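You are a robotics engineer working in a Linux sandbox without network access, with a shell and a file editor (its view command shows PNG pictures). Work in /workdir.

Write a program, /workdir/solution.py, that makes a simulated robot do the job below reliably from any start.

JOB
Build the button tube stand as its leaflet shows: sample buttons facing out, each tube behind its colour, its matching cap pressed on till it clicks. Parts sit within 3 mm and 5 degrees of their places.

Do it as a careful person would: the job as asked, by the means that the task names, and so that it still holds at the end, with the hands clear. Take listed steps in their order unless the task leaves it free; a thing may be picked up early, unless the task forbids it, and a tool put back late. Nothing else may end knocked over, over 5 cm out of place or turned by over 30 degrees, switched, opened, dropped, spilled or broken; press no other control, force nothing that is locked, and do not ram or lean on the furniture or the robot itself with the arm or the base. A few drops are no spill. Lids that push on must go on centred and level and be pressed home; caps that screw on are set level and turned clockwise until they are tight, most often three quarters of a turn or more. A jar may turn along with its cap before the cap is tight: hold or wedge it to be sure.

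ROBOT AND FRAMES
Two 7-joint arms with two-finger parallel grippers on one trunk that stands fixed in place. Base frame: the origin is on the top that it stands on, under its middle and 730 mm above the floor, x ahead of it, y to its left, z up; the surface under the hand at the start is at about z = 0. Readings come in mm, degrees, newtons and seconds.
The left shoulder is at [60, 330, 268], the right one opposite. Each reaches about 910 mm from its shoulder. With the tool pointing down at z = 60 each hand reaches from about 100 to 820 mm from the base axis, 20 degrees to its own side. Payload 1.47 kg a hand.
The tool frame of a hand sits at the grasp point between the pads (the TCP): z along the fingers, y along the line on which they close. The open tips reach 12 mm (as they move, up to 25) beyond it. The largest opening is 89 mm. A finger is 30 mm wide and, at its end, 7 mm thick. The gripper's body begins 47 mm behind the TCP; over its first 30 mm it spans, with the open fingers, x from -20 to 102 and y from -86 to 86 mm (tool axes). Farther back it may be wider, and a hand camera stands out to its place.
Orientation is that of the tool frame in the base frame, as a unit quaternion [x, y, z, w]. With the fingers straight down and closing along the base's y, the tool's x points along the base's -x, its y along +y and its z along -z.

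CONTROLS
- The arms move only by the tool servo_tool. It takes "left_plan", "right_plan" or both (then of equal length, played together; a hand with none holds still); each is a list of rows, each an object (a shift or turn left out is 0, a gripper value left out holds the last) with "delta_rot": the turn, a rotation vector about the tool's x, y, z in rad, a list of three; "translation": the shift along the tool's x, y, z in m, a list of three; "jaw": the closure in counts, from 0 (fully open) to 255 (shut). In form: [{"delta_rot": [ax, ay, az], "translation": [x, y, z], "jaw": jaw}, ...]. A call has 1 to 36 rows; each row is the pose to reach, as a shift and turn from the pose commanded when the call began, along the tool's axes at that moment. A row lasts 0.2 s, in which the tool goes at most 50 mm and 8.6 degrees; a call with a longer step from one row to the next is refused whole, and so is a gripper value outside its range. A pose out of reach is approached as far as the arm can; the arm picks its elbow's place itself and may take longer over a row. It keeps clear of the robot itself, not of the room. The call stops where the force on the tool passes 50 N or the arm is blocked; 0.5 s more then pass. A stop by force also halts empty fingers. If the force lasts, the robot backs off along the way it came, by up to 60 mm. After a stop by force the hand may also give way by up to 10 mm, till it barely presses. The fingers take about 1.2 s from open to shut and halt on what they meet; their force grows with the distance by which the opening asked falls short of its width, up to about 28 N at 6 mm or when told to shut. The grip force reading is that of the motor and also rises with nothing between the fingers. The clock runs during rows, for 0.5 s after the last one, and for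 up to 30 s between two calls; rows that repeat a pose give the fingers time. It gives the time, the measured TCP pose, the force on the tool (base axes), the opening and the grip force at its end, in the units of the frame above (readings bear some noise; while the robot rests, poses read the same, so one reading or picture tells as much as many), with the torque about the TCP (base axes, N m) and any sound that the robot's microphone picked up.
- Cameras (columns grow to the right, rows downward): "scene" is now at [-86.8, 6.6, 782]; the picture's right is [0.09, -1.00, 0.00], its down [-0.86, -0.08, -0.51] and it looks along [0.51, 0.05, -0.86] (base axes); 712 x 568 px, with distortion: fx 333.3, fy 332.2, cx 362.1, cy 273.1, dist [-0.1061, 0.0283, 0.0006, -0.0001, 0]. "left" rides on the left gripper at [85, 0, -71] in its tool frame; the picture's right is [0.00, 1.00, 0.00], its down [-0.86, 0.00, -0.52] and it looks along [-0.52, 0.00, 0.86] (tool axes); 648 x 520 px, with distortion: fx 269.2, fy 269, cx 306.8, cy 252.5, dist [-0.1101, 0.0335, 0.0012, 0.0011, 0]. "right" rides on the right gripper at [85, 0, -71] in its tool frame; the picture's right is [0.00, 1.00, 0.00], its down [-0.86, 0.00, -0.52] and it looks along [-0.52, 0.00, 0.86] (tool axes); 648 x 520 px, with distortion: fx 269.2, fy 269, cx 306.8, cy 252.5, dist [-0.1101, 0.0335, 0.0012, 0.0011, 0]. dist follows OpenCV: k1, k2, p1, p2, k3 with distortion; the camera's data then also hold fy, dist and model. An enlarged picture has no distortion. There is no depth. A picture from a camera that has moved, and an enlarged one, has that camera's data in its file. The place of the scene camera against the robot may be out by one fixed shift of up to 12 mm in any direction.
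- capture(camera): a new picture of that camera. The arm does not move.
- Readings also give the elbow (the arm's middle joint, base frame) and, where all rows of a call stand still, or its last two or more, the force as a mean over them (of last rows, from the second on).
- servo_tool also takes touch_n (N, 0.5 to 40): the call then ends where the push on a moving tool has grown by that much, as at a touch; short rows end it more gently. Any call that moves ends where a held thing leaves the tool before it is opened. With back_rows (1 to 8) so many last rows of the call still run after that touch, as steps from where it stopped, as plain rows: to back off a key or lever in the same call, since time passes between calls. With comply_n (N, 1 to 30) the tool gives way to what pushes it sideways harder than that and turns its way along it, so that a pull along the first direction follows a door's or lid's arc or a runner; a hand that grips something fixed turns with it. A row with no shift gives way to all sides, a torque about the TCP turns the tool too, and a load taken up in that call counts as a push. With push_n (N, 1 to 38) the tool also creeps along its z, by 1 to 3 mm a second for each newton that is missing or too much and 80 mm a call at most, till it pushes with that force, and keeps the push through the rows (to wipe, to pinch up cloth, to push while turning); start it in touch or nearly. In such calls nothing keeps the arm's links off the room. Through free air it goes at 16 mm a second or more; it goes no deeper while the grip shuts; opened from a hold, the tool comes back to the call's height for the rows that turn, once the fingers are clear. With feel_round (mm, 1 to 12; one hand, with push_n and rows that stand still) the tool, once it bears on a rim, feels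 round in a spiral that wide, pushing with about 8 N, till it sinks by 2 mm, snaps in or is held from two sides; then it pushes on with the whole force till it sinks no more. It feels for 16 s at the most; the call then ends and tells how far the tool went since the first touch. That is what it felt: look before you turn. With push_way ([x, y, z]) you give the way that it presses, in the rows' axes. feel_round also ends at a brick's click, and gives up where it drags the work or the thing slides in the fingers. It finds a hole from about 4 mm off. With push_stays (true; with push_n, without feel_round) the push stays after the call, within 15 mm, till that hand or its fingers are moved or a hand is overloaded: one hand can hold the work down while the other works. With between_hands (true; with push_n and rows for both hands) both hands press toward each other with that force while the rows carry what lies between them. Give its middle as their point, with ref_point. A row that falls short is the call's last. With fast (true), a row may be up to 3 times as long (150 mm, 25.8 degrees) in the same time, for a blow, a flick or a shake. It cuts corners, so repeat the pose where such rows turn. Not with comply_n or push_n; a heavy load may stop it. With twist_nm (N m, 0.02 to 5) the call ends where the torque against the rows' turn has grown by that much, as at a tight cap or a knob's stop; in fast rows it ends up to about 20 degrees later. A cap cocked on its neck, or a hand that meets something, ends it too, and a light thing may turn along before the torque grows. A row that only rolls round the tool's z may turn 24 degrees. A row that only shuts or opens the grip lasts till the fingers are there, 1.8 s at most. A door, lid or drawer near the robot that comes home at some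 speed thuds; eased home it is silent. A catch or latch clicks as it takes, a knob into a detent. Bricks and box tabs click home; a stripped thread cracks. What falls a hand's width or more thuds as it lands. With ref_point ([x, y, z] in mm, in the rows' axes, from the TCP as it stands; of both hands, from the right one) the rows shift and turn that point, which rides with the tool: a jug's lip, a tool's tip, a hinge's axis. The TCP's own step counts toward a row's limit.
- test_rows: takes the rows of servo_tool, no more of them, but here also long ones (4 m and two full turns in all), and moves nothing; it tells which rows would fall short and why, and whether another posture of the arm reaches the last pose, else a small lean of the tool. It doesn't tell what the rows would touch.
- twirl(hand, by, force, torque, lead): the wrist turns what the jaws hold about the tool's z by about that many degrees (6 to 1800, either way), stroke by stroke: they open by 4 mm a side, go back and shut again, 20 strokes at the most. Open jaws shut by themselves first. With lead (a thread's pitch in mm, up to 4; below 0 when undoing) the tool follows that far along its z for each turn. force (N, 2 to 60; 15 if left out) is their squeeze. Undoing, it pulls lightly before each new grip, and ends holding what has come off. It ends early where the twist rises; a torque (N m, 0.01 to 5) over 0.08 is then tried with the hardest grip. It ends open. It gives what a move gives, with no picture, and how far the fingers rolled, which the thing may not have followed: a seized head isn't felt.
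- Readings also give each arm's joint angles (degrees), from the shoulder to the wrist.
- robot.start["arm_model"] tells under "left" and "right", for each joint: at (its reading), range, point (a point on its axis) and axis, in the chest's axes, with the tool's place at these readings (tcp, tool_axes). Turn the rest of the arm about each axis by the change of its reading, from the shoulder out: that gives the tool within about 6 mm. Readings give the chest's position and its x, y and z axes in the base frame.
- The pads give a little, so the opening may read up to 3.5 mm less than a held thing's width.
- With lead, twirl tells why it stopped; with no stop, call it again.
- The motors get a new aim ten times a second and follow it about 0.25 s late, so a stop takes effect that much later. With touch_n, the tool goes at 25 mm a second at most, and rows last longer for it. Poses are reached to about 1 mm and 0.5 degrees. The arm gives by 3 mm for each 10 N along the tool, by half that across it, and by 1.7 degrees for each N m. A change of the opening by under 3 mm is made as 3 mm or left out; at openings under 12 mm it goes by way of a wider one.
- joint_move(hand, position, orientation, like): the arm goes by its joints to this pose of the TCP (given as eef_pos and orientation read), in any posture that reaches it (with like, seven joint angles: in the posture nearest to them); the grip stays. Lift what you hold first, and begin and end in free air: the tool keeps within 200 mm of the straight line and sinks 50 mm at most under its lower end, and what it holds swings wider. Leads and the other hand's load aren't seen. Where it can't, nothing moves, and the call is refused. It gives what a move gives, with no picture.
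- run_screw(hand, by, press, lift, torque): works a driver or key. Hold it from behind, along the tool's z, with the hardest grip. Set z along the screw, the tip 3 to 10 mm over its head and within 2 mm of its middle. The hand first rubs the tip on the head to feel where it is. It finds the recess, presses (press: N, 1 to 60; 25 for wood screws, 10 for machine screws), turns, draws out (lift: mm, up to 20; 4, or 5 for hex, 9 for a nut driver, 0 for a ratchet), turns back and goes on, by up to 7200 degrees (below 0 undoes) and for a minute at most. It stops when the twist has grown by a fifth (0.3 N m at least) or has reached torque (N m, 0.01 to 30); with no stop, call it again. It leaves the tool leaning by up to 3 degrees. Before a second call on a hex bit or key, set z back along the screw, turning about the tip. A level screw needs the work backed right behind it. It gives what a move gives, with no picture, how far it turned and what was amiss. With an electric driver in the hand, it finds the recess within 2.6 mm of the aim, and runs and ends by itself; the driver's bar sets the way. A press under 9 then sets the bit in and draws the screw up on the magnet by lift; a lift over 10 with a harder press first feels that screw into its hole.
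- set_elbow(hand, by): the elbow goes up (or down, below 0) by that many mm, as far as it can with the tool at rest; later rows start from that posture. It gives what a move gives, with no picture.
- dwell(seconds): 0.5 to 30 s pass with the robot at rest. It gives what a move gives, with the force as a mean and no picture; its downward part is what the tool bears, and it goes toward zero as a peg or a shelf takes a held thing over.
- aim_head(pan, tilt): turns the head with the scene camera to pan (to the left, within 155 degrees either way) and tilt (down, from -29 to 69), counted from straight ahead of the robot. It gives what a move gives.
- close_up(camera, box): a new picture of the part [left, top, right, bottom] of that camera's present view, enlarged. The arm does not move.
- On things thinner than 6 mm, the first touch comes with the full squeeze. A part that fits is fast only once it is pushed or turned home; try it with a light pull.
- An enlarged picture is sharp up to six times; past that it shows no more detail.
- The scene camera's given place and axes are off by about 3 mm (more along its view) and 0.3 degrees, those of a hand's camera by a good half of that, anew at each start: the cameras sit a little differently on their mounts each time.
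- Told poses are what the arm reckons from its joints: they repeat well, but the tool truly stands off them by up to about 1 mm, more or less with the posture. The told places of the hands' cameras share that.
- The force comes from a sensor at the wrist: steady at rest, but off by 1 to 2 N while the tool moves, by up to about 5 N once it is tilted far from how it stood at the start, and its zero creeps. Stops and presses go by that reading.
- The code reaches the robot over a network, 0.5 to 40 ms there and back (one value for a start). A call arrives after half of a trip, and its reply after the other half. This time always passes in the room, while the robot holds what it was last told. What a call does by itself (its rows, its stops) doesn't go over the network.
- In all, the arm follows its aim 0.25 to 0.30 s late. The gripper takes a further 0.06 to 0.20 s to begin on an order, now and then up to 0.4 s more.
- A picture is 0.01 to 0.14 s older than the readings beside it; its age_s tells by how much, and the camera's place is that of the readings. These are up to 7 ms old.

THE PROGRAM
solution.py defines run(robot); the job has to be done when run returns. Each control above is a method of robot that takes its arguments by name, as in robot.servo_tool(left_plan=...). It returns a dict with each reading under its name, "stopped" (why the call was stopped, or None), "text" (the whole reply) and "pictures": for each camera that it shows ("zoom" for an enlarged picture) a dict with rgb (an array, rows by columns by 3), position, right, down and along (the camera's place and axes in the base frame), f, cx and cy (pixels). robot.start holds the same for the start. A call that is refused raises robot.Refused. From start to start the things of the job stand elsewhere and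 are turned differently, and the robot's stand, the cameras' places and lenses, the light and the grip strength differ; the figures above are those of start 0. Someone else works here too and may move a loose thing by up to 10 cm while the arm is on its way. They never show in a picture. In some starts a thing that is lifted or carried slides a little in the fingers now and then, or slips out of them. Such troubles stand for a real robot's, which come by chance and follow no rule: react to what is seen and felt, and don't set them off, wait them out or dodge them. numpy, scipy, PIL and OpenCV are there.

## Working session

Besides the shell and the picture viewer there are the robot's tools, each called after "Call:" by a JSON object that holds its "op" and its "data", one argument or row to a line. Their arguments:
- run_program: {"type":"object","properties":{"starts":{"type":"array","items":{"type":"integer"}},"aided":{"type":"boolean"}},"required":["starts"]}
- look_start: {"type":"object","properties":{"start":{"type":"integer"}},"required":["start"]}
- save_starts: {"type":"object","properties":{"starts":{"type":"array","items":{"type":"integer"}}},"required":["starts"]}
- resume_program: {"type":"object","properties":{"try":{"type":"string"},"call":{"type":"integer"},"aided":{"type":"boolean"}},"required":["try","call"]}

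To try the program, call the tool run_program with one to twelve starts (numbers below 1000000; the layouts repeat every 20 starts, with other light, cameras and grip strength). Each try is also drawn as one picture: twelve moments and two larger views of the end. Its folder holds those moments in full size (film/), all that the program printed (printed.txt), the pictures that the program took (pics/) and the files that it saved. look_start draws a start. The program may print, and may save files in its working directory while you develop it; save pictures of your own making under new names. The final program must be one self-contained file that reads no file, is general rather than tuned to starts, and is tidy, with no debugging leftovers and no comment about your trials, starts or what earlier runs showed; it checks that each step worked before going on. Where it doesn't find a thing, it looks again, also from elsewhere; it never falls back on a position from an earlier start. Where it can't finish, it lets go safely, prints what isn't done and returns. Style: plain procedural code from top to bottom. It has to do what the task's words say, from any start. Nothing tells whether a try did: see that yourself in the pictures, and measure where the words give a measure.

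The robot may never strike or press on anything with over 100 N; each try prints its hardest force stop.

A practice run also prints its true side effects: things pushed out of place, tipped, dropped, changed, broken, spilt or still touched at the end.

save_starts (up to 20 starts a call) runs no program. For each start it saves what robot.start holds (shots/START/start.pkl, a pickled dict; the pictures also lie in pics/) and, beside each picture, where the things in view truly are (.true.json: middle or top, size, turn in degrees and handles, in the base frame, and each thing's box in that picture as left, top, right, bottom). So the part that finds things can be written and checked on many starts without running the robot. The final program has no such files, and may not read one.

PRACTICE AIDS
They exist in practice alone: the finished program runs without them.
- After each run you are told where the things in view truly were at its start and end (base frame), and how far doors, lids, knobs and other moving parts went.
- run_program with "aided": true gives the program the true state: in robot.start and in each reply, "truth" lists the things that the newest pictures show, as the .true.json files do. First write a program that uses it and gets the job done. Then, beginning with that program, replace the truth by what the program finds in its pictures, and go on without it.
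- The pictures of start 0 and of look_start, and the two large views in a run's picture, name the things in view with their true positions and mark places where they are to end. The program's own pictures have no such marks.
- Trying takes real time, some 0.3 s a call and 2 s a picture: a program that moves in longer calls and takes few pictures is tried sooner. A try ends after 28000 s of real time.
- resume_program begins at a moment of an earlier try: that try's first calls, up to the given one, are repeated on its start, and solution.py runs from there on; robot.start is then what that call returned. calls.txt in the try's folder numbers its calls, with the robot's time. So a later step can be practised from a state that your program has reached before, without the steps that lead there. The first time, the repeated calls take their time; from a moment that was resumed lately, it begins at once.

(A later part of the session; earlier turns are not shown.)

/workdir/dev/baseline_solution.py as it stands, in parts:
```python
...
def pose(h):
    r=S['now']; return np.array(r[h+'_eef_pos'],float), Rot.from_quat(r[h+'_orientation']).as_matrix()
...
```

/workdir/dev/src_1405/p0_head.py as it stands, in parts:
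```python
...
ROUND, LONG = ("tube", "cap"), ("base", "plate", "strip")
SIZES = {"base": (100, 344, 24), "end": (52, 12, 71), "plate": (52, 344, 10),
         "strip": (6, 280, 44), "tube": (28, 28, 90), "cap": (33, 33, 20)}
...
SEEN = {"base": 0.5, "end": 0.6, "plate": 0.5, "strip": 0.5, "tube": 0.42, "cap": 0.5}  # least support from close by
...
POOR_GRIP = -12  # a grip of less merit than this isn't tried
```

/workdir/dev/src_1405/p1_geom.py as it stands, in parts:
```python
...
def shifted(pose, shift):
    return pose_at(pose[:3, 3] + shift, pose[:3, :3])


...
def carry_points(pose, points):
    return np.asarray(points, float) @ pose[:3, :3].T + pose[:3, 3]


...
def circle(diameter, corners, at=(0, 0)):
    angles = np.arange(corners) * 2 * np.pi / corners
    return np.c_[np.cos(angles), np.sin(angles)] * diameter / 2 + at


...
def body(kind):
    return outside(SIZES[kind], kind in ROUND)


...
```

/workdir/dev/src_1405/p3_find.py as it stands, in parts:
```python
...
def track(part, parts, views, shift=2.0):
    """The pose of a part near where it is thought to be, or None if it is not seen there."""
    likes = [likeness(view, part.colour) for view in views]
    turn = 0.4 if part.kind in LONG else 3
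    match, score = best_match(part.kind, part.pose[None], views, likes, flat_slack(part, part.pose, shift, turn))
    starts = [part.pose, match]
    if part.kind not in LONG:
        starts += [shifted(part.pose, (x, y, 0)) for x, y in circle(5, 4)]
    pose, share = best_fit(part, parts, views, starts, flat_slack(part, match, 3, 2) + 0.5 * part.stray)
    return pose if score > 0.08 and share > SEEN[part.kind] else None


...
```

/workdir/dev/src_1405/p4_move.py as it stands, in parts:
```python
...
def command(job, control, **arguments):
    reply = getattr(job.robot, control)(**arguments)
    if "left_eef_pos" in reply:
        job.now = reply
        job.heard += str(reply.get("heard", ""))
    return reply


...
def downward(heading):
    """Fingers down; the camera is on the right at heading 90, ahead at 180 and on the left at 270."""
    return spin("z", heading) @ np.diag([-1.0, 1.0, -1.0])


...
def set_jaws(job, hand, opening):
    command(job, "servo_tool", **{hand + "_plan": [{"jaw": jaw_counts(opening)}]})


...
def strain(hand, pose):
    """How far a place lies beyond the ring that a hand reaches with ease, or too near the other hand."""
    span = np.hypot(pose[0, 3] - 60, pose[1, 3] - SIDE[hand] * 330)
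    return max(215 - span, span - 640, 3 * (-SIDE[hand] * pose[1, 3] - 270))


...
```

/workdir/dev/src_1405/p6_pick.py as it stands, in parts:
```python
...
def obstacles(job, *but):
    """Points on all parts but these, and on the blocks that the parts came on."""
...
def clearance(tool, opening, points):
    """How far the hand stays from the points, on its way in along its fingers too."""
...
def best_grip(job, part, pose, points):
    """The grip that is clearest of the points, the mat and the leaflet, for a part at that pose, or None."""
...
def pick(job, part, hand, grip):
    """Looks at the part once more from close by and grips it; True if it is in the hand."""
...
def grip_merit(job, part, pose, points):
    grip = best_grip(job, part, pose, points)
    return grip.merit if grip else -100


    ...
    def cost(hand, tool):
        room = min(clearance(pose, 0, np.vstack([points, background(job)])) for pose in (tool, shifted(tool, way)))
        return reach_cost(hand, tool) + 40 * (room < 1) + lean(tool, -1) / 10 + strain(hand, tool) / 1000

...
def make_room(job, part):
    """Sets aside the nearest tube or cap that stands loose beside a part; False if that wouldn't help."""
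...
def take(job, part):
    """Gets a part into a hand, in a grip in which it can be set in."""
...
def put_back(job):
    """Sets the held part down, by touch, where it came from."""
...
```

```bash
cd /workdir && cat src/p6_pick.py
```

```text
# ---------------------------------------------------------------- choosing a grip

def obstacles(job, *but):
    """Points on all parts but these, and on the blocks that the parts came on."""
    points = [carry_points(other.pose, body(other.kind)) for other in job.parts if id(other) not in map(id, but)]
    for other in job.parts:
        size, places = RESTS.get(other.kind, (None, []))
        points += [carry_points(at_height(other.home, MAT + 6), outside(size) + (0, y, 0)) for y in places]
    return np.vstack(points)


def background(job):
    """Points on the leaflet, and on the wall that it leans against, with room for the wrist."""
    slope = [(0.58 * z, y, z) for y in range(-225, 226, 15) for z in range(0, 200, 13)]
    wall = [(115, y, z) for y in range(-600, 601, 30) for z in range(200, 500, 30)]
    return job.back + np.array(slope + wall)


def hand_points(tool, opening):
    return carry_points(tool, block_model(hand_blocks(opening), 8).edges[:, 0])


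def clearance(tool, opening, points):
    """How far the hand stays from the points, on its way in along its fingers too."""
    local = (points - tool[:3, 3]) @ tool[:3, :3]
    x, y, z = local[:, 0], np.abs(local[:, 1]), local[:, 2]
    gaps = [np.maximum(0, [np.maximum(xs[0] - x, x - xs[1]), y - ys[1], z - zs[1]])
            for xs, ys, zs in hand_blocks(opening)]
    return np.linalg.norm(gaps, axis=1).min(initial=100)


def new_grip(pose, width, opening, by_top):
    """A way to take a part, with the tool's pose in the part's frame."""
    return SimpleNamespace(pose=pose, width=width, opening=opening, by_top=by_top)


def top_grips(kind):
    """The grips in which a part can be set into the stand."""
    handling = HANDLING[kind]
    return [new_grip(pose_at(handling.point, downward(heading)), handling.width, handling.opening, True)
            for heading in handling.headings]


def side_grips(kind):
    """Grips for a part that has fallen over; fingers and camera leave its top free for the other hand."""
    if kind in LONG:
        frames = [pose_at((0, y, 0), spin("y", angle)) for y in (-75, -100, -125) for angle in (90, -90)]
    else:
        ways = {"end": [*product((-14, -24, -4), (90, 75, 105)), (-24, 65), (-10, 120), (-8, 150), (-6, 180)],
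                "tube": [(-14, 90), (-24, 90), (-34, 90), (-20, 120)], "cap": [(-14, 90), (-6, 180)]}
        frames = [pose_at((0, 0, z), spin("x", angle)) for z, angle in ways[kind]]
    grips = []
    for frame, turn in product(frames, range(0, 360, 15 if kind in ROUND else 180 if kind in LONG else 90)):
        turned = pose_at(rotation=spin("z", turn)) @ frame
        width = np.ptp(body(kind) @ turned[:3, 0])
        thickness = 1 / np.abs((frame if kind in ROUND else turned)[:3, 2] / SIZES[kind]).max()
        depth = tip_reach(width) + (0.5 - thickness / 2 if thickness < 40 else 8)
        grips.append(new_grip(turned @ pose_at((0, 0, depth), downward(90)), width, width + 14, False))
    return grips


def reach_cost(hand, tool):
    beyond = overreach(hand, tool)
    return 40 * (beyond > 0) + beyond


def best_grip(job, part, pose, points):
    """The grip that is clearest of the points, the mat and the leaflet, for a part at that pose, or None."""
    points = points[np.linalg.norm(points - pose[:3, 3], axis=1) < 300]
    behind = background(job)
    floor = 0.5 + MAT * (lowest_point(part.kind, pose) > MAT / 2)
    ranked = []
    flips, shortenings = (0, 180)[:1 + (part.kind == "tube")], (0, 5)[:1 + (part.kind == "end")]
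    for grip, over, short in product(top_grips(part.kind) + side_grips(part.kind), flips, shortenings):
        start = pose @ pose_at(rotation=spin("x", over))
        tool = start @ grip.pose
        if lean(tool, -1) > 55 or clearance(tool, grip.width, behind) == 0:
            continue
        back = max(short, (floor - hand_points(tool, grip.width)[:, 2].min()) / -tool[2, 2])
        tool = tool @ pose_at((0, 0, -back))
        merit = 10 * grip.by_top + min(clearance(tool, grip.opening, behind), 10) / 3 - lean(tool, -1) / 10 - back / 2
        merit -= np.clip(abs(heading_of(tool) - 180) - 90, 0, 32) / 4 + abs(heading_of(tool) - 90) / 100
        merit -= 6 * sum(gap(tool, other)[0] < 10 and gap(tool, other)[1] < 25 for other in part.failed_grips)
        wrist, seat = tool @ pose_at(WRIST), seat_of(job, part)
        efforts = {hand: max(strain(hand, wrist), strain(hand if grip.by_top else OTHER[hand], seat)) for hand in SIDE}
        hand = min(SIDE, key=lambda hand: (reach_cost(hand, tool), efforts[hand]))
        merit -= reach_cost(hand, tool) + max(efforts[hand], 0) / 10
        for opening in (grip.opening, grip.width + 5) * int(back < 10):
            room = clearance(tool, opening, points)
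            choice = new_grip(grip.pose @ pose_at((0, 0, -back)), grip.width, opening, grip.by_top)
            choice.start, choice.room, choice.hand = start, room, hand
            choice.merit = merit + min(room, 10) - 30 * (room < 1) - 0.7 * (grip.opening - opening)
            ranked.append(choice)
    return max(ranked, key=lambda choice: choice.merit, default=None)


# ---------------------------------------------------------------- taking and carrying a part

def close_on(job, hand, part, grip):
    """Goes in from the hover and shuts the fingers on a part; True if they hold something of its width."""
    move(job, hand, part.pose @ grip.pose, touch_n=6)
    short = (np.linalg.inv(part.pose @ grip.pose) @ tool_of(job, hand))[2, 3]
    if short > -7:
        set_jaws(job, hand, 0)
        if abs(width_of(job, hand) - grip.width) < 3.5:
            held = np.linalg.inv(grip.pose @ pose_at((0, 0, short)))
            job.hold = SimpleNamespace(hand=hand, part=part, pose=held, width=grip.width, by_top=grip.by_top,
                                       origin=tool_of(job, hand))
            return True
        set_jaws(job, hand, grip.opening)
    move(job, hand, part.pose @ grip.pose @ pose_at((0, 0, -HOVER)))
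    return False


def let_go(job, hold):
    if job.hold is hold:
        job.hold = None
    set_jaws(job, hold.hand, 15 if hold.width < 11 else hold.width + 14)
    move(job, hold.hand, job.aims[hold.hand] @ pose_at((0, 0, -HOVER - 10)), 20)


def pick(job, part, hand, grip):
    """Looks at the part once more from close by and grips it; True if it is in the hand."""
    hover = grip.pose @ pose_at((0, 0, -HOVER))
    if travel(job, hand, part.pose @ hover, grip.opening):
        pose = track(part, job.parts, [look(job, hand)])
        if pose is not None and gap(pose, part.pose)[0] < 10:
            part.pose = pose
            move(job, hand, pose @ hover)
            if close_on(job, hand, part, grip):
                return True
    part.failed_grips.append(part.pose @ grip.pose)
    return False


def still_held(job):
    """Keeps the held part's pose up to date, and notes when it has slipped out."""
    hold = job.hold
    hold.part.pose = tool_of(job, hold.hand) @ hold.pose
    if "left the tool" in (job.now["stopped"] or "") or abs(width_of(job, hold.hand) - hold.width) > 3.5:
        command(job, "dwell", seconds=1)
    if width_of(job, hold.hand) < 3:
        print("The", hold.part.name, "slipped out")
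        let_go(job, hold)
    return job.hold is not None


def carry(job, pose, mover=move, **options):
    """Takes the held part to that pose; True if it got there and is still held."""
    arrived = mover(job, job.hold.hand, pose @ np.linalg.inv(job.hold.pose), **options)
    return still_held(job) and arrived


def carrying_height(job, part, start, end):
    """The height at which the part passes over all that stands near the way between two poses."""
    points = obstacles(job, part)
    start, way = start[:2, 3], (end - start)[:2, 3]
    along = np.clip((points[:, :2] - start) @ way / (way @ way + 1), 0, 1)
    near = np.linalg.norm(points[:, :2] - start - along[:, None] * way, axis=1) < max(SIZES[part.kind][:2]) / 2 + 25
    below = -(body(part.kind) @ part.pose[2, :3]).min()
    return np.max(points[near, 2], initial=MAT + 22) + 17 + max(below, SIZES[part.kind][2] / 2)


def turn_in_free_air(job, rotation):
    part = job.hold.part
    return (carry(job, at_height(part.pose, max(part.pose[2, 3], TRAVEL + 25)), step=30)
            and carry(job, pose_at(FREE_AIR, part.pose[:3, :3]), step=30)
            and carry(job, pose_at(FREE_AIR, rotation), swing))


def convey(job, stops, least=0):
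    """Lifts the held part and takes it, over all that is in the way, to above these poses in turn."""
    part = job.hold.part
    if gap(part.pose, stops[0])[1] > 100 or lean(job.aims[job.hold.hand], -1) > 30:
        if not turn_in_free_air(job, stops[0][:3, :3]):
            return False
    height = max(least, *(carrying_height(job, part, *leg) for leg in zip([part.pose] + stops, stops)))
    return (carry(job, at_height(part.pose, height), step=20)
            and all(carry(job, at_height(stop, height), step=30) for stop in stops))


def measure_hold(job, view):
    """Measures how the part sits between the fingers, which centre it but may let it slide down."""
    part, axes = job.hold.part, view.tool[:3, :3]
    shape, ranked = model(part.kind), []
    edge_on = part.kind == "strip" and job.hold.by_top  # then its slide doesn't show, and is felt later
    for down in range(0, 1 if edge_on else 19, 2):
        start = shifted(view.tool @ job.hold.pose, axes @ (0, 0, down))
        pose = fit(shape, start, [view], [], [1, 0.1, 0.7 if down else 0.3, 0.05, 0.2, 0.05], axes)
        score = scores_of(part.kind, pose[None], [view], [likeness(view, part.colour)])[0]
        ranked.append((support(shape, pose, [view], [], axes[:, 1]) * (score + 0.15) * (1 if down else 1.45), pose))
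    part.pose = max(ranked, key=lambda entry: entry[0])[1]
    job.hold.pose = np.linalg.inv(view.tool) @ part.pose


def hand_over(job):
    """Passes the held part to the other hand, which takes it by its top; True if that hand has it."""
    first, part = job.hold, job.hold.part
    taker, side, top = OTHER[first.hand], SIDE[first.hand], first.pose[:3, 2]
    tilt = np.degrees(np.arccos(np.clip(-top[2], -1, 1))) / 2
    tools = [spin("x", -side * tilt) @ downward(heading) for heading in (180, 90, 270, 0)]
    tool = max(tools, key=lambda tool: round(-side * (tool @ top)[1], 1))
    if not turn_in_free_air(job, tool @ first.pose[:3, :3]):
        return False
    giver = hand_points(job.aims[first.hand], first.width + 14)
    grip = max(top_grips(part.kind), key=lambda grip: min(clearance(part.pose @ grip.pose, grip.opening, giver), 12)
               + (part.pose @ grip.pose)[:3, 0] @ (1, 0, 0.5))
    hover = part.pose @ grip.pose @ pose_at((0, 0, -HOVER))
    swing(job, taker, shifted(hover, (0, -side * 90, 20)))
    if not (move(job, taker, hover, opening=grip.opening) and settle(job, taker, hover) and still_held(job)):
        return False
    if not close_on(job, taker, part, grip):
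        return False
    job.hold.origin = part.home @ grip.pose
    let_go(job, first)
    move(job, first.hand, shifted(job.aims[first.hand], (0, side * 90, 20)))
    park(job, first.hand)
    return still_held(job)


def held_by_top(job):
    """A tube's top is its open end: there the holes in the last button show dark, not hazy behind glass."""
    hold = job.hold
    if hold.by_top and hold.part.kind == "tube" and hold.part.stray:
        view = look(job, hold.hand)
        measure_hold(job, view)
        spots = [(x, y, 43) for size in range(1, 13) for x, y in circle(size, 6 * size)]
        shades = view.rgb[pixels_of(view, carry_points(hold.part.pose, spots))[0]].sum(1)
        if shades.min() > 0.6 * np.median(shades):
            hold.pose, hold.by_top = hold.pose @ pose_at(rotation=spin("x", 180)), False
    return hold.by_top


def at_end(job, part, frames, side):
    """The pose, in a long part's level frames, for a shut hand just off one end, clearest of all else."""
    points = np.vstack([obstacles(job, part), background(job)])
    end = np.linalg.inv(frames[0]) @ part.pose @ (0, side * SIZES[part.kind][1] / 2, 0, 1)
    tips = pose_at((0, end[1] + np.sign(end[1]) * 23, max(end[2] - 8, MAT + 2 - frames[0][2, 3])))
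    tools = [tips @ pose_at(rotation=spin("y", tilt) @ downward(heading)) @ pose_at((0, 0, -tip_reach(0)))
             for tilt in (0, -15, 15) for heading in (0, 180, 90, 270)]
    return max(tools, key=lambda tool: min(8, *(clearance(frame @ tool, 0, points) for frame in frames)))


def lift_by_ends(job, part):
    """Lifts a long part that no grip can reach between the shut fingers of both hands, onto the plate's blocks."""
    side = 1 if part.pose[1, 1] > 0 else -1
    start = pose_at(part.pose[:3, 3], level_axes(part.pose * side))
    goal = shifted(job.plate.home, (0, 0, np.ptp(body(part.kind) @ part.pose[2, :3]) / 2))
    goal[:3, :3] = spin("z", np.degrees(np.arctan(-goal[0, 1] / goal[1, 1])))
    height = max(start[2, 3] + 20, carrying_height(job, part, start, goal))
    for hand in SIDE:
        park(job, hand)
    ready = True
    for hand in SIDE:
        tool = start @ at_end(job, part, [start, goal], side * SIDE[hand])
        ready = ready and swing(job, hand, at_height(tool, TRAVEL + 50))
        if ready:
            move(job, hand, at_height(tool, TRAVEL), opening=0)
            move(job, hand, tool, touch_n=5)
            ready = tool_of(job, hand)[2, 3] < tool[2, 3] + 6
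    if ready:
        for hand in SIDE:
            move(job, hand, shifted(job.aims[hand], -SIDE[hand] * 8 * start[:3, 1]), touch_n=4)
        stops = [start, start, at_height(start, height), at_height(goal, height), goal]
        for here, there in zip(stops, stops[1:]):
            if not move_between_hands(job, here, there):
                break
            part.pose = there @ np.linalg.inv(here) @ part.pose
        for hand in SIDE:
            move(job, hand, shifted(job.aims[hand], SIDE[hand] * 16 * here[:3, 1]), touch_n=6)
    for hand in SIDE:
        park(job, hand)


def grip_merit(job, part, pose, points):
    grip = best_grip(job, part, pose, points)
    return grip.merit if grip else -100


def drag(job, part):
    """Presses the shut fingers on a part that no grip can reach, and drags or rolls it toward where one can."""
    points = obstacles(job, part)

    def prospect(heading):
        poses = [shifted(part.pose, downward(heading) @ (far, 0, 0)) for far in (20, 50)]
        inside = [(np.abs((points - pose[:3, 3]) @ pose[:3, :3]) * 2 < SIZES[part.kind]).all(1) for pose in poses]
        return sum(grip_merit(job, part, pose, points) for pose in poses) - 10 * np.sum(inside)

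    def cost(hand, tool):
        room = min(clearance(pose, 0, np.vstack([points, background(job)])) for pose in (tool, shifted(tool, way)))
        return reach_cost(hand, tool) + 40 * (room < 1) + lean(tool, -1) / 10 + strain(hand, tool) / 1000

    heading = max(range(0, 360, 30), key=prospect)
    way = downward(heading) @ (26 if part.kind in ROUND else 45, 0, 0)
    top = (*part.pose[:2, 3], carry_points(part.pose, body(part.kind))[:, 2].max())
    turns = [spin("z", toward) @ spin("y", tilt) @ spin("z", -toward) @ downward(90 + (heading - 90) % 180)
             for tilt in (0, 20, 35) for toward in range(0, 360, 45)]
    tools = [pose_at(top, turn) @ pose_at((0, 0, -tip_reach(0))) for turn in turns]
    hand, tool = min(product(SIDE, tools), key=lambda choice: cost(*choice))
    if cost(hand, tool) < 30 and travel(job, hand, shifted(tool, (0, 0, 15)), 0):
        move(job, hand, shifted(tool, (0, 0, -30)), touch_n=4)
        move(job, hand, shifted(job.aims[hand], way), 2, push_n=5, push_way=list(-tool[2, :3]))
    park(job, hand)


def make_room(job, part):
    """Sets aside the nearest tube or cap that stands loose beside a part; False if that wouldn't help."""
    loose = [other for other in job.parts if other.kind in ROUND and not (other is part or other.seated)]
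    near = [other for other in loose if gap(other.pose, part.pose)[0] < 80]
    if not near or grip_merit(job, part, part.pose, obstacles(job, part, *near)) < POOR_GRIP:
        return False
    other = min(near, key=lambda other: gap(other.pose, part.pose)[0])
    points = obstacles(job, other)
    grip = best_grip(job, other, other.pose, points)

    def freedom(place):
        return min(50 - strain(grip.hand, place), np.linalg.norm((points - place[:3, 3])[:, :2], axis=1).min())

    if grip and pick(job, other, grip.hand, grip):
        places = [shifted(job.hold.origin, (*(job.base.pose - other.pose)[:2, 3] + (x, y), 0))
                  for x in range(-40, 161, 25) for y in range(-375, 376, 25)]
        job.hold.origin = max(places, key=freedom)
        put_back(job)
    return True


def take(job, part):
    """Gets a part into a hand, in a grip in which it can be set in."""
    grip = best_grip(job, part, part.pose, obstacles(job, part))
    merit = grip.merit if grip else -100
    if part.kind == "strip" and merit < 0:
        lift_by_ends(job, part)
        return False
    if merit < POOR_GRIP:
        if not make_room(job, part):
            drag(job, part)
        return False
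    part.pose = grip.start
    if not pick(job, part, grip.hand, grip):
        return False
    for _ in range(3):
        if held_by_top(job):
            return True
        if not (still_held(job) and hand_over(job)):
            break
    return False


def put_back(job):
    """Sets the held part down, by touch, where it came from."""
    part, origin = job.hold.part, job.hold.origin @ job.hold.pose
    park(job, OTHER[job.hold.hand])
    convey(job, [origin])
    if job.hold:
        carry(job, at_height(part.pose, origin[2, 3] - 15), step=20, touch_n=5)
    if job.hold:
        let_go(job, job.hold)
```

```bash
cd /workdir && cat src/p7_place.py src/p8_run.py; cat mk.sh
```

```text
# ---------------------------------------------------------------- setting a part in

def seat_of(job, part):
    """Where the part belongs: on the base, in the plate's hole or on its tube, as these stand."""
    return part.carrier.pose @ np.linalg.inv(part.carrier.seat) @ part.seat


def seats_of(job, part):
    """The part's seat in all the turns that its shape allows."""
    turns = range(0, 360, 2 if part.kind in ROUND else 360 if part.kind == "strip" else 180)
    return [seat_of(job, part) @ pose_at(rotation=spin("z", turn)) for turn in turns]


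def turned_seat(job, part):
    """The held part's seat, turned so that the hand has an easy heading and its camera sees the seat."""
    wanted = np.clip(heading_of(job.aims[job.hold.hand]), 100, 260)
    if part.kind in ROUND:
        wanted = (heading_of(job.base.pose) + 90) % 180
    return min(seats_of(job, part), key=lambda seat: abs(heading_of(seat @ np.linalg.inv(job.hold.pose)) - wanted))


def bring(job, part):
    """Takes the held part beside its seat, over the free mat as far as may be."""
    seat, axes = turned_seat(job, part), job.base.pose[:3, :3]
    beside = shifted(seat, axes @ (*HANDLING[part.kind].aside, 0))
    stops = [shifted(beside, axes @ (62, 0, 0))] * (part.kind in ROUND) + [beside]
    return convey(job, stops, seat[2, 3] + HANDLING[part.kind].depth + 8)


def measure_stand(job, view):
    """Measures where the stand is; False if it is not seen."""
    frame = job.plate if job.plate.seated else job.base
    pose = track(frame, job.parts, [view], 1.5)
    if pose is not None:
        set_pose(job, frame, pose)
    return pose is not None


def feel_round(job, width):
    hand = job.hold.hand
    play(job, hand, [{}] * 2, job.aims[hand], push_n=8, feel_round=width)
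    return still_held(job)


def lower_into(job, part, seat):
    """Lowers the held part by touch; on a rim it pushes harder, then feels round. True if its seat has it."""
    def height():
        return part.pose[2, 3] - seat[2, 3]

    for feels_left in (2, 1, 0):
        for force in (5, 12):
            if job.hold and height() > HOME[part.kind]:
                carry(job, at_height(job.aims[job.hold.hand] @ job.hold.pose, seat[2, 3] - 3), step=20, touch_n=force)
        before = height()
        if not (job.hold and feels_left and before > HOME[part.kind] and feel_round(job, 4) and height() < before - 2):
            break
    return job.hold is not None and height() < HANDLING[part.kind].depth - 4


def hook_in_strip(job, strip, seat):
    """Levels the strip on the base, dips a corner into the groove, draws that to the groove's side and end."""
    end = np.sign(job.hold.pose[0, 1])
    corner = pose_at((-3, 140 * end, -22))

    def strip_at(back, along, up, pitch=0, roll=0):
        turn = spin("x", -pitch * end) @ spin("y", -roll)
        return seat @ corner @ pose_at((back, along * end, up), turn) @ np.linalg.inv(corner)

    if carry(job, strip_at(-10, 0, 45), step=20, touch_n=4):
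        carry(job, strip_at(-10, 0, 8), step=20, touch_n=4)
    if not job.hold or strip.pose[2, 3] - seat[2, 3] > 36:
        return False
    on_base = pose_at((*strip.pose[:2, 3], seat[2, 3] + 14), seat[:3, :3])
    job.hold.pose = np.linalg.inv(tool_of(job, job.hold.hand)) @ on_base
    if not carry(job, strip_at(3, -5, 19, 4, 12), settle, step=15):
        return False
    for way in ((2.5, -5, 11.5, 4, 12), (-1.5, -5, 11, 4, 12), (-0.7, -5, 6, 4, 0), (0, 3, 6, 4, 0), (0, 4, 2, 0, 0)):
        if job.hold:
            carry(job, strip_at(*way), step=10, touch_n=8)
    return job.hold is not None


def press_held_cap(job):
    """Presses the held cap till it clicks, and takes the load off again."""
    hand = job.hold.hand
    if "snap" not in job.heard:
        move(job, hand, shifted(job.aims[hand], (0, 0, -13)), 20, touch_n=22)
    if job.now[hand + "_wrist_force"][2] > 6:
        move(job, hand, shifted(job.aims[hand], (0, 0, 3)))


def press_cap(job, cap):
    """Unless it has clicked, presses a cap that lies on its tube with the shut fingers; True if it has clicked."""
    if "snap" not in job.heard:
        above = pose_at((*seat_of(job, cap)[:2, 3], TRAVEL), downward(90))
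        hand = hand_for(above)
        if travel(job, hand, above, 0):
            move(job, hand, at_height(above, seat_of(job, cap)[2, 3] + 20), 20, touch_n=32)
            move(job, hand, above, 20)
    return "snap" in job.heard


def set_in(job, part):
    """Sets the held part into its seat and lets go of it; True if it is felt and seen, or heard, to be home."""
    hand = job.hold.hand
    for _ in range(2):
        if not (job.hold and bring(job, part)):
            return False
        view = look(job, hand)
        measure_hold(job, view)
        if not measure_stand(job, view):
            return False
        if part.kind == "cap":
            tube = part.carrier
            tube.pose = fit(model("tube"), seat_of(job, tube), [view], solids_of(job.parts, tube), [1, 1, 0, 0, 0, 0])
        seat, job.heard = turned_seat(job, part), ""
        ready = carry(job, at_height(seat, part.pose[2, 3]), settle)
        if ready and (part.kind != "strip" or hook_in_strip(job, part, seat)) and lower_into(job, part, seat):
            break
    else:
        return False
    if part.kind == "cap":
        press_held_cap(job)
        let_go(job, job.hold)
        return press_cap(job, part)
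    let_go(job, job.hold)
    view = look(job, hand)
    return (part.pose[2, 3] - seat[2, 3] < HOME[part.kind] and measure_stand(job, view)
            and best_fit(part, job.parts, [view], [seat_of(job, part)], np.full(6, 0.6))[1] > SEEN[part.kind])


# ---------------------------------------------------------------- the job

def new_part(name, kind, colour, seat, carrier):
    """A part with its seat in the base's frame, and the part that carries it there."""
    return SimpleNamespace(name=name, kind=kind, colour=colour, seat=pose_at(seat), carrier=carrier,
                           pose=None, home=None, seated=carrier is None, stray=False, failed_grips=[],
                           farthest=WORK_AREA[1, 0])


def new_job(robot):
    """The parts in the leaflet's order, and what is known of the robot."""
    base = new_part("base", "base", "brown", (0, 0, 0), None)
    ends = [new_part("end piece", "end", "brown", (12, y, 35), base) for y in (153, -153)]
    plate = new_part("holed plate", "plate", "brown", (12, 0, 57), base)
    strip = new_part("sample strip", "strip", "white", (-34, 0, 20), base)
    tubes = [new_part(colour + " tube", "tube", colour, (12, 0, 43), plate) for colour in COLOURS]
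    caps = [new_part(tube.colour + " cap", "cap", tube.colour, (12, 0, 86), tube) for tube in tubes]
    job = SimpleNamespace(robot=robot, now=robot.start, heard="", hold=None, parked=set(), aims={}, mounts={},
                          scene=None, scene_shift=np.zeros(3), back=np.array([WORK_AREA[1, 0], 0, 0]),
                          base=base, ends=ends, plate=plate, strip=strip,
                          parts=[base, *ends, plate, strip, *tubes, *caps])
    for hand in SIDE:
        job.aims[hand] = tool_of(job, hand)
        job.mounts[hand] = camera_mount(robot.start["pictures"][hand], job.aims[hand], width_of(job, hand))
    return job


def found_in_seat(job, part):
    distance, angle = min((gap(part.pose, seat) for seat in seats_of(job, part)), key=lambda both: both[1])
    if part.kind == "cap":
        return distance < 7 and angle < 15 and press_cap(job, part)
    return distance < 2.5 and angle < (1 if part.kind in LONG else 4)


def build_in(job, part):
    """Takes a part and sets it in; after a mishap, finds the stand and the part anew and tries again."""
    job.heard = ""
    for _ in range(10):
        if take(job, part) and set_in(job, part):
            return True
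        if job.hold:
            put_back(job)
        stand_found = measure_stand(job, look_down(job, middle_of(job) - (60, 0, 0), 220)) or relocate(job, job.base)
        if not (stand_found and relocate(job, part, [part.pose, seat_of(job, part)])):
            return False
        if found_in_seat(job, part):
            return True
    return False


def run(robot):
    job = new_job(robot)
    try:
        if survey(job):
            for part in job.parts[1:]:
                if not build_in(job, part):
                    break
                part.pose, part.seated = seat_of(job, part), True
    except robot.Refused as refusal:
        print("The robot refused a call:", refusal)
        if job.hold:
            put_back(job)
    for hand in SIDE:
        park(job, hand)
    missing = [part.name for part in job.parts if not part.seated]
    print("Not done: " + ", ".join(missing) if missing else "The stand is built.")
#!/bin/bash
cd /workdir
if [ "$1" = final ]; then cat src/p*.py > solution.py; else cat src/p*.py dev/wrap.py "$@" > solution.py; fi
python -m pyflakes solution.py 2>/dev/null || python -m py_compile solution.py
```

```bash
cd /workdir && cat dev/drop.py dev/xE.py dev/xB.py dev/xA.py dev/wrap.py dev/lg.py dev/h.py dev/t50.py dev/t54.py
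```

```text
# ======== drop experiments
_rng=None
_play=play
def play(job,hand,rows,goal,**o):
    global _rng
    if _rng is None: _rng=np.random.default_rng(int(abs(job.robot.start['left_eef_pos'][0]*977+job.mounts['left'][0]*1e4)))
    st=[f.name for f in _tb.extract_stack()]
    if job.hold and 'bring' in st and _D['index'] in _D['drops']:
        if _D.get('plan') is None: _D['plan']=_rng.uniform(*_D.get('range',(1,12)))
        last=np.linalg.norm((goal@job.hold.pose-seat_of(job,job.hold.part))[:2,3])<np.hypot(*HANDLING[job.hold.part.kind].aside)+3
        if _D['plan']<len(rows) or last:
            k=int(_D['plan']) if _D['plan']<len(rows) else int(_rng.integers(len(rows)))
            rows=rows[:k+3]; rows[k]['jaw']=jaw_counts(job.hold.width+16); _D['drops'].remove(_D['index']); _D['plan']=None
            _p('   !! DROP',job.hold.part.name,'row',k); _play(job,hand,rows,goal,**o); command(job,'dwell',seconds=1); return
        _D['plan']-=len(rows)
    _play(job,hand,rows,goal,**o)
_b2=build_in
def build_in(job,part):
    i=[p is part for p in job.parts].index(True)
    if i>_D['until']: return False
    if i in _D.get('skip',()): part.pose0=part.pose; return True
    return _b2(job,part)
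def run(robot):
    try:
        job=new_job(robot); survey(job)
        for i,part in enumerate(job.parts):
            if i==0 or i in _D.get('skip',()) or i>_D['until'] or not part.carrier.seated: continue
            if build_in(job,part): part.pose,part.seated=seat_of(job,part),True
            else: _bi.print('FAILED',part.name)
        for hand in SIDE: park(job,hand)
    except Exception: _p('CRASH',_tb.format_exc()); _bi.print('CRASH',_tb.format_exc()[-200:])
def print(*a): _p('   PRINT',*a)
_D.update(drops=[1,1,2,2],until=2,cap=1000,range=(1,12))
_new_job=new_job
def new_job(robot):
    job=_new_job(robot); r=np.random.default_rng(int(abs(robot.start['left_eef_pos'][0]*131+job.mounts['left'][1]*1e4)))
    _D.update(drops=[int(i) for i in r.choice(range(5,12),4,replace=False)]+[12,13],until=13,cap=1700,range=(1,18)); return job
_D.update(drops=[1,2,3,4,4],until=4,cap=1300,range=(1,12))

# ======== dev wrapper
import warnings as _w; _w.simplefilter('ignore')
import pickle as _pk, builtins as _bi, time as _tm, traceback as _tb
np.set_printoptions(precision=2,suppress=True,linewidth=220)
_log=open('log.txt','w'); _D={'n':0,'T':{},'job':None,'tag':''}
def _p(*a): _bi.print(*a,file=_log,flush=True)
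def _e(p): return Rotation.from_matrix(p[:3,:3]).as_euler('xyz',degrees=True)
def _tn(part): return {'base':'tube stand base','plate':'holed plate','strip':'sample strip','end':'end piece','tube':part.colour+' button tube','cap':part.colour+' tube cap'}[part.kind]
def _truth(part,pose=None):
    pose=part.pose if pose is None else pose
    L=[t for t in _D.get('truth',[]) if t['name']==_tn(part)]
    if not L or pose is None: return None
    return min(L,key=lambda t:np.linalg.norm(pose[:3,3]-t['centre']))
def _err(part,pose=None):
    pose=part.pose if pose is None else pose
    t=_truth(part,pose)
    if t is None: return 'no truth'
    c=carry_points(pose,(-2,0,0)) if part.kind=='strip' else pose[:3,3]
    return f"err {c-t['centre']} yaw {(_e(pose)[2]-t['yaw'])%180-90 if part.kind not in ROUND else 0:.2f} tilt {lean(pose):.1f}/{t['tilt']}"
_command=command
def command(job,control,**a):
    _D['job']=job
    if job.now['clock']>_D.get('cap',1300): raise SystemError('time cap')
    try: r=_command(job,control,**a)
    except Exception as x: _p('   REFUSED',control,str(x)[:300]); raise
    _D['calls']=_D.get('calls',0)+1
    if 'truth' in r and control in('capture','close_up'): _D['truth']=r['truth']
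    if control in('capture','close_up'):
        _D['n']+=1; pic=dict(list(r['pictures'].values())[0]); cam=a['camera']
        who=[f.name for f in _tb.extract_stack()][-8:-1]; who=(['x']+[w for w in who if w not in('look','overview','look_down','g','run','take','look_over','look_round','<listcomp>')])[-1]
        st={k:v for k,v in vars(job).items() if k not in('robot','scene','now')}
        st['now']={k:v for k,v in job.now.items() if k not in('pictures','text','truth','arm_model')}
        name=f"{_D['n']:03d}_{_D['tag']}_{who}_{cam}"
        _pk.dump({'pic':pic,'cam':cam,'job':st,'truth':r.get('truth'),'part':_D.get('index')},open(name+'.pkl','wb')); _p('   pic',_D['calls'],name)
    elif 'left_eef_pos' in r:
        hs=[h for h in SIDE if h+'_plan' in a or a.get('hand')==h]
        for h in hs:
            t=tool_of(job,h); o={k:v for k,v in a.items() if k in('touch_n','feel_round','push_n')}
            _p(f"  {_D['calls']} {h[0]} {r['clock']} {control[:5]} at {t[:3,3]} hd {heading_of(t):.1f} ln {lean(t,-1):.1f} F {r[h+'_wrist_force']} w {width_of(job,h)} J {np.round(r[h+'_joint angles']).astype(int)}",o or '',(r['stopped'] or '')[:70],r.get('heard',''))
    return r
def _wrap(name,after):
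    f=globals()[name]
    def g(*a,**k):
        r=f(*a,**k)
        try: after(r,*a,**k)
        except Exception: _p('LOGERR',_tb.format_exc())
        return r
    globals()[name]=g
_wrap('search',lambda r,job,part,*a,**k:_p('   search',part.name,f'merit {r[1]:.2f}',None if r[0] is None else (r[0][:3,3],_e(r[0])),_err(part,r[0])))
_wrap('track',lambda r,part,parts,views,*a,**k:_p('   track',part.name,*(('!! None',) if r is None else (f'sup {support(model(part.kind),r,views,solids_of(parts,part)):.2f} moved',(r-part.pose)[:3,3],_err(part,r)))))
_wrap('measure_hold',lambda r,job,v:_p('   hold',job.hold.part.name,job.hold.pose[:3,3],_err(job.hold.part)))
_wrap('read_samples',lambda r,job:_p('   samples',r,'shift',job.scene_shift,job.mounts))
for _n in('take','set_in','relocate','lower_into','pick','found_in_seat'): _wrap(_n,lambda r,job,part,*a,_n=_n:None if r and _n not in('relocate','found_in_seat') else _p('   !!',_n,part.name,r))
_wrap('best_grip',lambda r,job,part,*a:None if not part.stray or 'prospect' in [f.name for f in _tb.extract_stack()] else _p('   grip',r and (r.by_top,r.opening,round(r.room,1),round(r.merit,1))))
_wrap('held_by_top',lambda r,job:_p('   by_top',r) if job.hold.part.stray else None)
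_wrap('lift_by_ends',lambda r,job,part:_p('   !! lift_by_ends'))
_wrap('drag',lambda r,job,part:_p('   !! drag'))
_wrap('make_room',lambda r,job,part:_p('   !! make_room',r))
_wrap('hand_over',lambda r,job:_p('   !! hand_over',r))
_wrap('set_in',lambda r,job,part,*a:_p('   check',part.name,r,_err(part,seat_of(job,part))))
_wrap('feel_round',lambda r,job,w:_p('   RIM',_D['tag']))
def print(*a): _p('   PRINT',*a); _bi.print(*a)
_build_in=build_in
def build_in(job,part):
    _D['tag']=part.name.replace(' ','_'); _D['index']=[p is part for p in job.parts].index(True); _p('==',part.name)
    return _build_in(job,part)
_run=run
def run(robot):
    try: _run(robot)
    except Exception: _p('CRASH',_tb.format_exc()); _bi.print('CRASH',_tb.format_exc()[-300:]); return
    _D['tag']='final'; job=_D['job']; command(job,'close_up',camera='scene',box=[float(v) for v in np.r_[project(job.scene,job.base.pose[:3,3])-[110,80],project(job.scene,job.base.pose[:3,3])+[110,50]]])
import sys,re
for d in sys.argv[1:]:
    print('####',d); t=open(d+'/log.txt').read(); 
    for blk in t.split('\n== ')[1:]:
        L=blk.split('\n'); out=[]
        for l in L[1:]:
            l=re.sub(r'\s+',' ',l.replace('array','')).strip()
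            if l.startswith('search'):
                m=re.search(r'merit (\S+) \(\(\[(.*?)\]\).*?(err \[.*?\]|no truth)(?: yaw (\S+) tilt (\S+))?',l)
                if m: out.append(f"S{m[1]}@{[round(float(v)) for v in m[2].split(',')]} e{[round(float(v)) for v in m[3][5:-1].split()] if m[3][0]=='e' else '?'} t{m[5]}".replace(', ',','))
                else: out.append('S-none')
            elif 'DROP' in l: out.append('DROP')
            elif l.startswith('track') and 'None' in l: out.append('notrack:'+l.split()[-3])
            elif l.startswith('!! pick'): out.append('PICKFAIL')
            elif l.startswith('!! hand_over'): out.append('HO:'+l[-5:].strip())
            elif l.startswith('!! lift_by'): out.append('LIFT')
            elif l.startswith('!! drag'): out.append('DRAG')
            elif l.startswith('!! make_room True'): out.append('ROOM')
            elif l.startswith('RIM'): out.append('RIM')
            elif l.startswith('!! lower'): out.append('LOWERFAIL')
            elif l.startswith('!! found_in_seat') and 'True' in l: out.append('INSEAT')
            elif l.startswith('check'): out.append('OK' if ' True ' in l else 'x')
            elif 'left the tool' in l: out.append('SLIP')
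            elif 'passed its limit' in l or 'blocked' in l or 'REFUSED' in l or 'CRASH' in l: out.append('<<'+l[:5]+l[l.find('stopped'):][:60]+'>>')
        if out!=['OK']: print(L[0]+':',' '.join(out))
import pickle,glob,sys,time,json,os,re
src=''.join(open(f).read() for f in sorted(glob.glob('/workdir/src/p*.py')))
exec(compile(src,'/tmp/all.py','exec')); open('/tmp/all.py','w').write(src)
from PIL import Image
np.set_printoptions(precision=2,suppress=True,linewidth=200)
def load(f): return pickle.load(open(f,'rb'))
def start(s): return load(f'/workdir/shots/{s}/start.pkl')
def tool_in(st,h): return pose_at(st[h+'_eef_pos'],Rotation.from_quat(st[h+'_orientation']).as_matrix())
def draw(view,items,scale=1,box=None):
    im=np.clip(view.rgb,0,255).astype(np.uint8); im=cv2.resize(im,None,fx=scale,fy=scale,interpolation=cv2.INTER_CUBIC)
    for shape,pose,*o in items:
        P,a,off,w,_=edge_offsets(shape,pose,view,(o[0] if o else []),1.0)
        for u in (project(view,P)+.5)*scale-.5: cv2.circle(im,tuple(int(v) for v in np.rint(u*8)),8,(0,255,0),-1,cv2.LINE_AA,3)
    if box is not None: im=im[box[1]*scale:box[3]*scale,box[0]*scale:box[2]*scale]
    return im
def mont(ims,cols,out='/workdir/v.png'):
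    W=max(i.shape[1] for i in ims);H=max(i.shape[0] for i in ims); M=np.zeros((H*((len(ims)+cols-1)//cols),W*cols,3),np.uint8)
    for k,i in enumerate(ims): M[(k//cols)*H:(k//cols)*H+i.shape[0],(k%cols)*W:(k%cols)*W+i.shape[1]]=i
    Image.fromarray(M).save(out)
def eul(p): return Rotation.from_matrix(p[:3,:3]).as_euler('xyz',degrees=True)
def finger_mount(v,opening):
    v.hand=[]
    sh=block_model(hand_blocks(opening)[:1],1.5)
    P,w,a,b,o=np.moveaxis(sh.edges,1,0); e=CAMERA_PLACE-P
    keep=(((a*e).sum(1)>0)!=((b*e).sum(1)>0))&(P[:,2]>-4); sh.edges=sh.edges[keep]
    p=fit(sh,v.tool,[v],[],[3,3,3,0,0,0],v.tool[:3,:3],reaches=(5,4,3,2,1.2,.8))
    return CAMERA_PLACE-(p[:3,3]-v.tool[:3,3])@v.tool[:3,:3]
_m={}
BIAS=np.array([.7,0,-1.3])
def mounts(s):
    if s not in _m:
        st=start(s); _m[s]={h:finger_mount(view_of(st['pictures'][h],tool_in(st,h),opening=st[h+'_gripper_width']),st[h+'_gripper_width'])+BIAS for h in SIDE}
    return _m[s]
def snum(f): return int(re.search(r'start(\d+)',f)[1])
def pview(f,cal=True):
    p=load(f)
    if p['cam']=='scene': v=view_of(p)
    else: v=view_of(p,pose_at(p['tcp'],p['R']),mounts(snum(f))[p['cam']] if cal else CAMERA_PLACE,p['width'])
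    v.truth=p.get('truth'); v.cam=p['cam']; v.width=p.get('width'); return v
def tpose(t): return pose_at(t['centre'],spin('z',t['yaw']+90))
def files(k,runs='01[12]'): return sorted(glob.glob(f'/workdir/runs/{runs}_start*/*{k}*.pkl'))
def rec(f):
    d=load(f); j=SimpleNamespace(**d['job']); cam=d['cam']
    if cam=='scene': v=view_of(d['pic']); v.eye+=j.scene_shift
    else: v=view_of(d['pic'],tool_of(j,cam),j.mounts[cam],width_of(j,cam))
    v.cam=cam; j.truth=d['truth'] or []; j.part=None if d['part'] is None else j.parts[d['part']]
    return j,v
def tn(part): return {'base':'tube stand base','plate':'holed plate','strip':'sample strip','end':'end piece','tube':part.colour+' button tube','cap':part.colour+' tube cap'}[part.kind]
def tru(j,part,pose=None):
    pose=part.pose if pose is None else pose
    L=[t for t in j.truth if t['name']==tn(part)]
    return min(L,key=lambda t:np.linalg.norm(pose[:3,3]-t['centre'])) if L else None
def G(pat): return sorted(glob.glob('/workdir/runs/'+pat+'.pkl'))
def raw(f): return np.asarray(load(f)['pic']['rgb'])
import sys; sys.path.insert(0,'/workdir/dev')
from h import *
old={}; exec(''.join(open(f).read() for f in sorted(glob.glob('/workdir/dev/src_1200/p*.py'))),old)
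def one(d):
    f=sorted(glob.glob(d+'/*_pick_*.pkl'))[0]
    j,v=rec(f); out=[]
    for p in j.parts[1:]:
        a=old['best_grip'](j,p,p.pose,old['obstacles'](j,p)); b=best_grip(j,p,p.pose,obstacles(j,p))
        t=p.pose@b.pose
        if a.hand!=b.hand or gap(a.pose,b.pose)[1]>1 or abs(a.merit-b.merit)>.01 or b.merit<5: out.append(f"{p.name} {p.pose[:3,3].round()} {a.hand}->{b.hand} {a.merit:.1f}->{b.merit:.1f}")
        p.pose,p.seated=seat_of(j,p),True
    return d[-7:],j.base.pose[:3,3].round(),out
if __name__=='__main__':
    from multiprocessing import Pool
    with Pool(2) as P:
        for r in P.imap(one,sorted(glob.glob('/workdir/runs/036_start*'))): print(r,flush=True)
import sys; sys.path.insert(0,'/workdir/dev')
from h import *
def cases(runs,name='end piece'):
    out=[]
    for d in sorted(glob.glob(f'/workdir/runs/{runs}_start*')):
        pic=None; seen=set(); fresh=False
        for l in open(d+'/log.txt'):
            if l.startswith('   pic'): pic=l.split()[2]
            if 'DROP' in l or 'slipped' in l: fresh=True
            m=re.search(r'search '+name+r' merit (\S+) \(array\(\[(.*?)\]\), array\(\[(.*?)\]\)\) err \[(.*?)\]',l)
            if m and 'relocate' in pic and np.abs(np.array(m[4].split(),float)).max()<3.5:
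                p=pose_at(eval(m[2]),Rotation.from_euler('xyz',eval(m[3]),degrees=True).as_matrix()); k=tuple((p[:3,3]/12).round())
                if k not in seen and lean(p)>20: seen.add(k); out.append((d+'/'+pic+'.pkl',p,fresh))
                fresh=False
    return out
def one(c):
    f,pose,fresh=c; j,v=rec(f); p=j.part; p.pose=pose; p.failed_grips=[]
    b=best_grip(j,p,p.pose,obstacles(j,p)); s=f"{f[14:25]} {'*' if fresh else ' '} {(pose[:3,3]-j.base.pose[:3,3]*[1,1,0]+[240,0,0]).round()} x0 {j.base.pose[0,3]-240:.0f} top {pose[:3,2].round(1)} "
    if b is None: return s+'none'
    t=b.start@b.pose
    near=[o for o in j.parts if o.kind in ROUND and gap(o.pose,p.pose)[0]<110]
    if b.merit<-12:
        s+=f"[free {grip_merit(j,p,p.pose,obstacles(j,p,*near)):.0f}] "+' '.join(o.name for o in j.parts if o is not p and clearance(t,b.opening,carry_points(o.pose,body(o.kind)))<1)+' | '
    return s+f"{b.hand[0]} w {b.width:.0f} merit {b.merit:.0f} room {b.room:.0f} lean {lean(t,-1):.0f} over {overreach(b.hand,t):.0f} ang {np.degrees(np.arccos(-b.pose[2,2])):.0f}"
if __name__=='__main__':
    from multiprocessing import Pool
    with Pool(2) as P:
        for r in P.imap(one,cases('04[04]')): print(r)
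```

```bash
cd /workdir && python - <<'E'
import re
def sub(f,a,b):
    s=open(f).read(); assert s.count(a)==1,(f,a,s.count(a)); open(f,'w').write(s.replace(a,b))
sub('src/p3_find.py','share > SEEN[part.kind] else None','share > SEEN[part.kind] * (0.75 if part.stray else 1) else None')
f='src/p6_pick.py'
sub(f,'''def background(job):''','''def loose_beside(job, part):
    """The other tubes and caps that are not yet in the stand."""
    return [other for other in job.parts if other.kind in ROUND and not (other is part or other.seated)]


def background(job):''')
sub(f,'''def hand_over(job):''','''def free_place(job):
    """The tool's pose for setting the held part down in easy reach and far from all else."""
    hold = job.hold
    points = obstacles(job, hold.part)[:, :2]
    to_base = (job.base.pose - hold.origin @ hold.pose)[:2, 3]
    places = [shifted(hold.origin, (*to_base + (x, y), 0)) for x in range(-40, 161, 25) for y in range(-375, 376, 25)]
    return max(places, key=lambda place: min(50 - strain(hold.hand, place),
                                             np.linalg.norm(points - place[:2, 3], axis=1).min()))


def hand_over(job):''')
sub(f,'''    job.hold.origin = part.home @ grip.pose
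''','''    job.hold.origin = part.home @ grip.pose
    if strain(taker, part.home) > 0:
        job.hold.origin = free_place(job)
''')
s=open(f).read()
a=s.index('    points = obstacles(job, part)\n\n    def prospect(heading)'); b=s.index('    def cost(hand, tool)')
s=s[:a]+'''    points, fixed = obstacles(job, part), obstacles(job, part, *loose_beside(job, part))

    def prospect(way):
        poses = [shifted(part.pose, way * share) for share in (0.7, 1.2)]
        inside = [(np.abs((points - pose[:3, 3]) @ pose[:3, :3]) * 2 < SIZES[part.kind]).all(1) for pose in poses]
        return sum(grip_merit(job, part, pose, fixed) for pose in poses) - 10 * np.sum(inside)

'''+s[b:]
s=s.replace('''    heading = max(range(0, 360, 30), key=prospect)
    way = downward(heading) @ (26 if part.kind in ROUND else 45, 0, 0)
''','''    ways = [(*way, 0) for far in (26, 45)[:1 + (part.kind not in ROUND)] for way in circle(2 * far, 12)]
    way = max(np.array(ways), key=prospect)
    heading = np.degrees(np.arctan2(way[1], way[0]))
''')
a=s.index('def make_room'); b=s.index('def take(')
s=s[:a]+'''def make_room(job, part):
    """Sets aside the loose tube or cap that is most in the way of a part's grip; False if that wouldn't help."""
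    loose = loose_beside(job, part)
    wanted = best_grip(job, part, part.pose, obstacles(job, part, *loose))
    if not (loose and wanted and wanted.merit > POOR_GRIP):
        return False
    other = min(loose, key=lambda other: clearance(wanted.start @ wanted.pose, wanted.opening,
                                                   carry_points(other.pose, body(other.kind))))
    grip = best_grip(job, other, other.pose, obstacles(job, other))
    if not grip or grip.merit < POOR_GRIP:
        return False
    if pick(job, other, grip.hand, grip):
        job.hold.origin = free_place(job)
        put_back(job)
    return True


'''+s[b:]
open(f,'w').write(s)
sub('dev/drop.py',"command(job,'dwell',seconds=1); return","command(job,'dwell',seconds=1); set_jaws(job,hand,0); return")
E
awk 'length>120{print FILENAME": "FNR}' src/*.py; ./mk.sh dev/drop.py dev/xE.py; time python dev/t50.py
```

```text
('start43', array([241.,   1.,  21.]), [])
('start44', array([239.,   2.,  21.]), [])
('start45', array([291.,  50.,  21.]), [])
('start46', array([ 291., -198.,   21.]), [])
('start47', array([ 290., -150.,   21.]), [])
('start48', array([241.,   1.,  21.]), [])
('start49', array([240.,  -0.,  21.]), [])
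('start50', array([ 291., -100.,   21.]), [])
('start51', array([ 290., -199.,   21.]), [])
('start52', array([ 291., -200.,   21.]), [])
('start53', array([238.,   1.,  21.]), [])
('start54', array([241.,  -0.,  21.]), [])
real	0m29.807s
user	0m58.140s
sys	0m0.144s
```

```bash
cd /workdir && ./mk.sh
```

```text
(no output)
```

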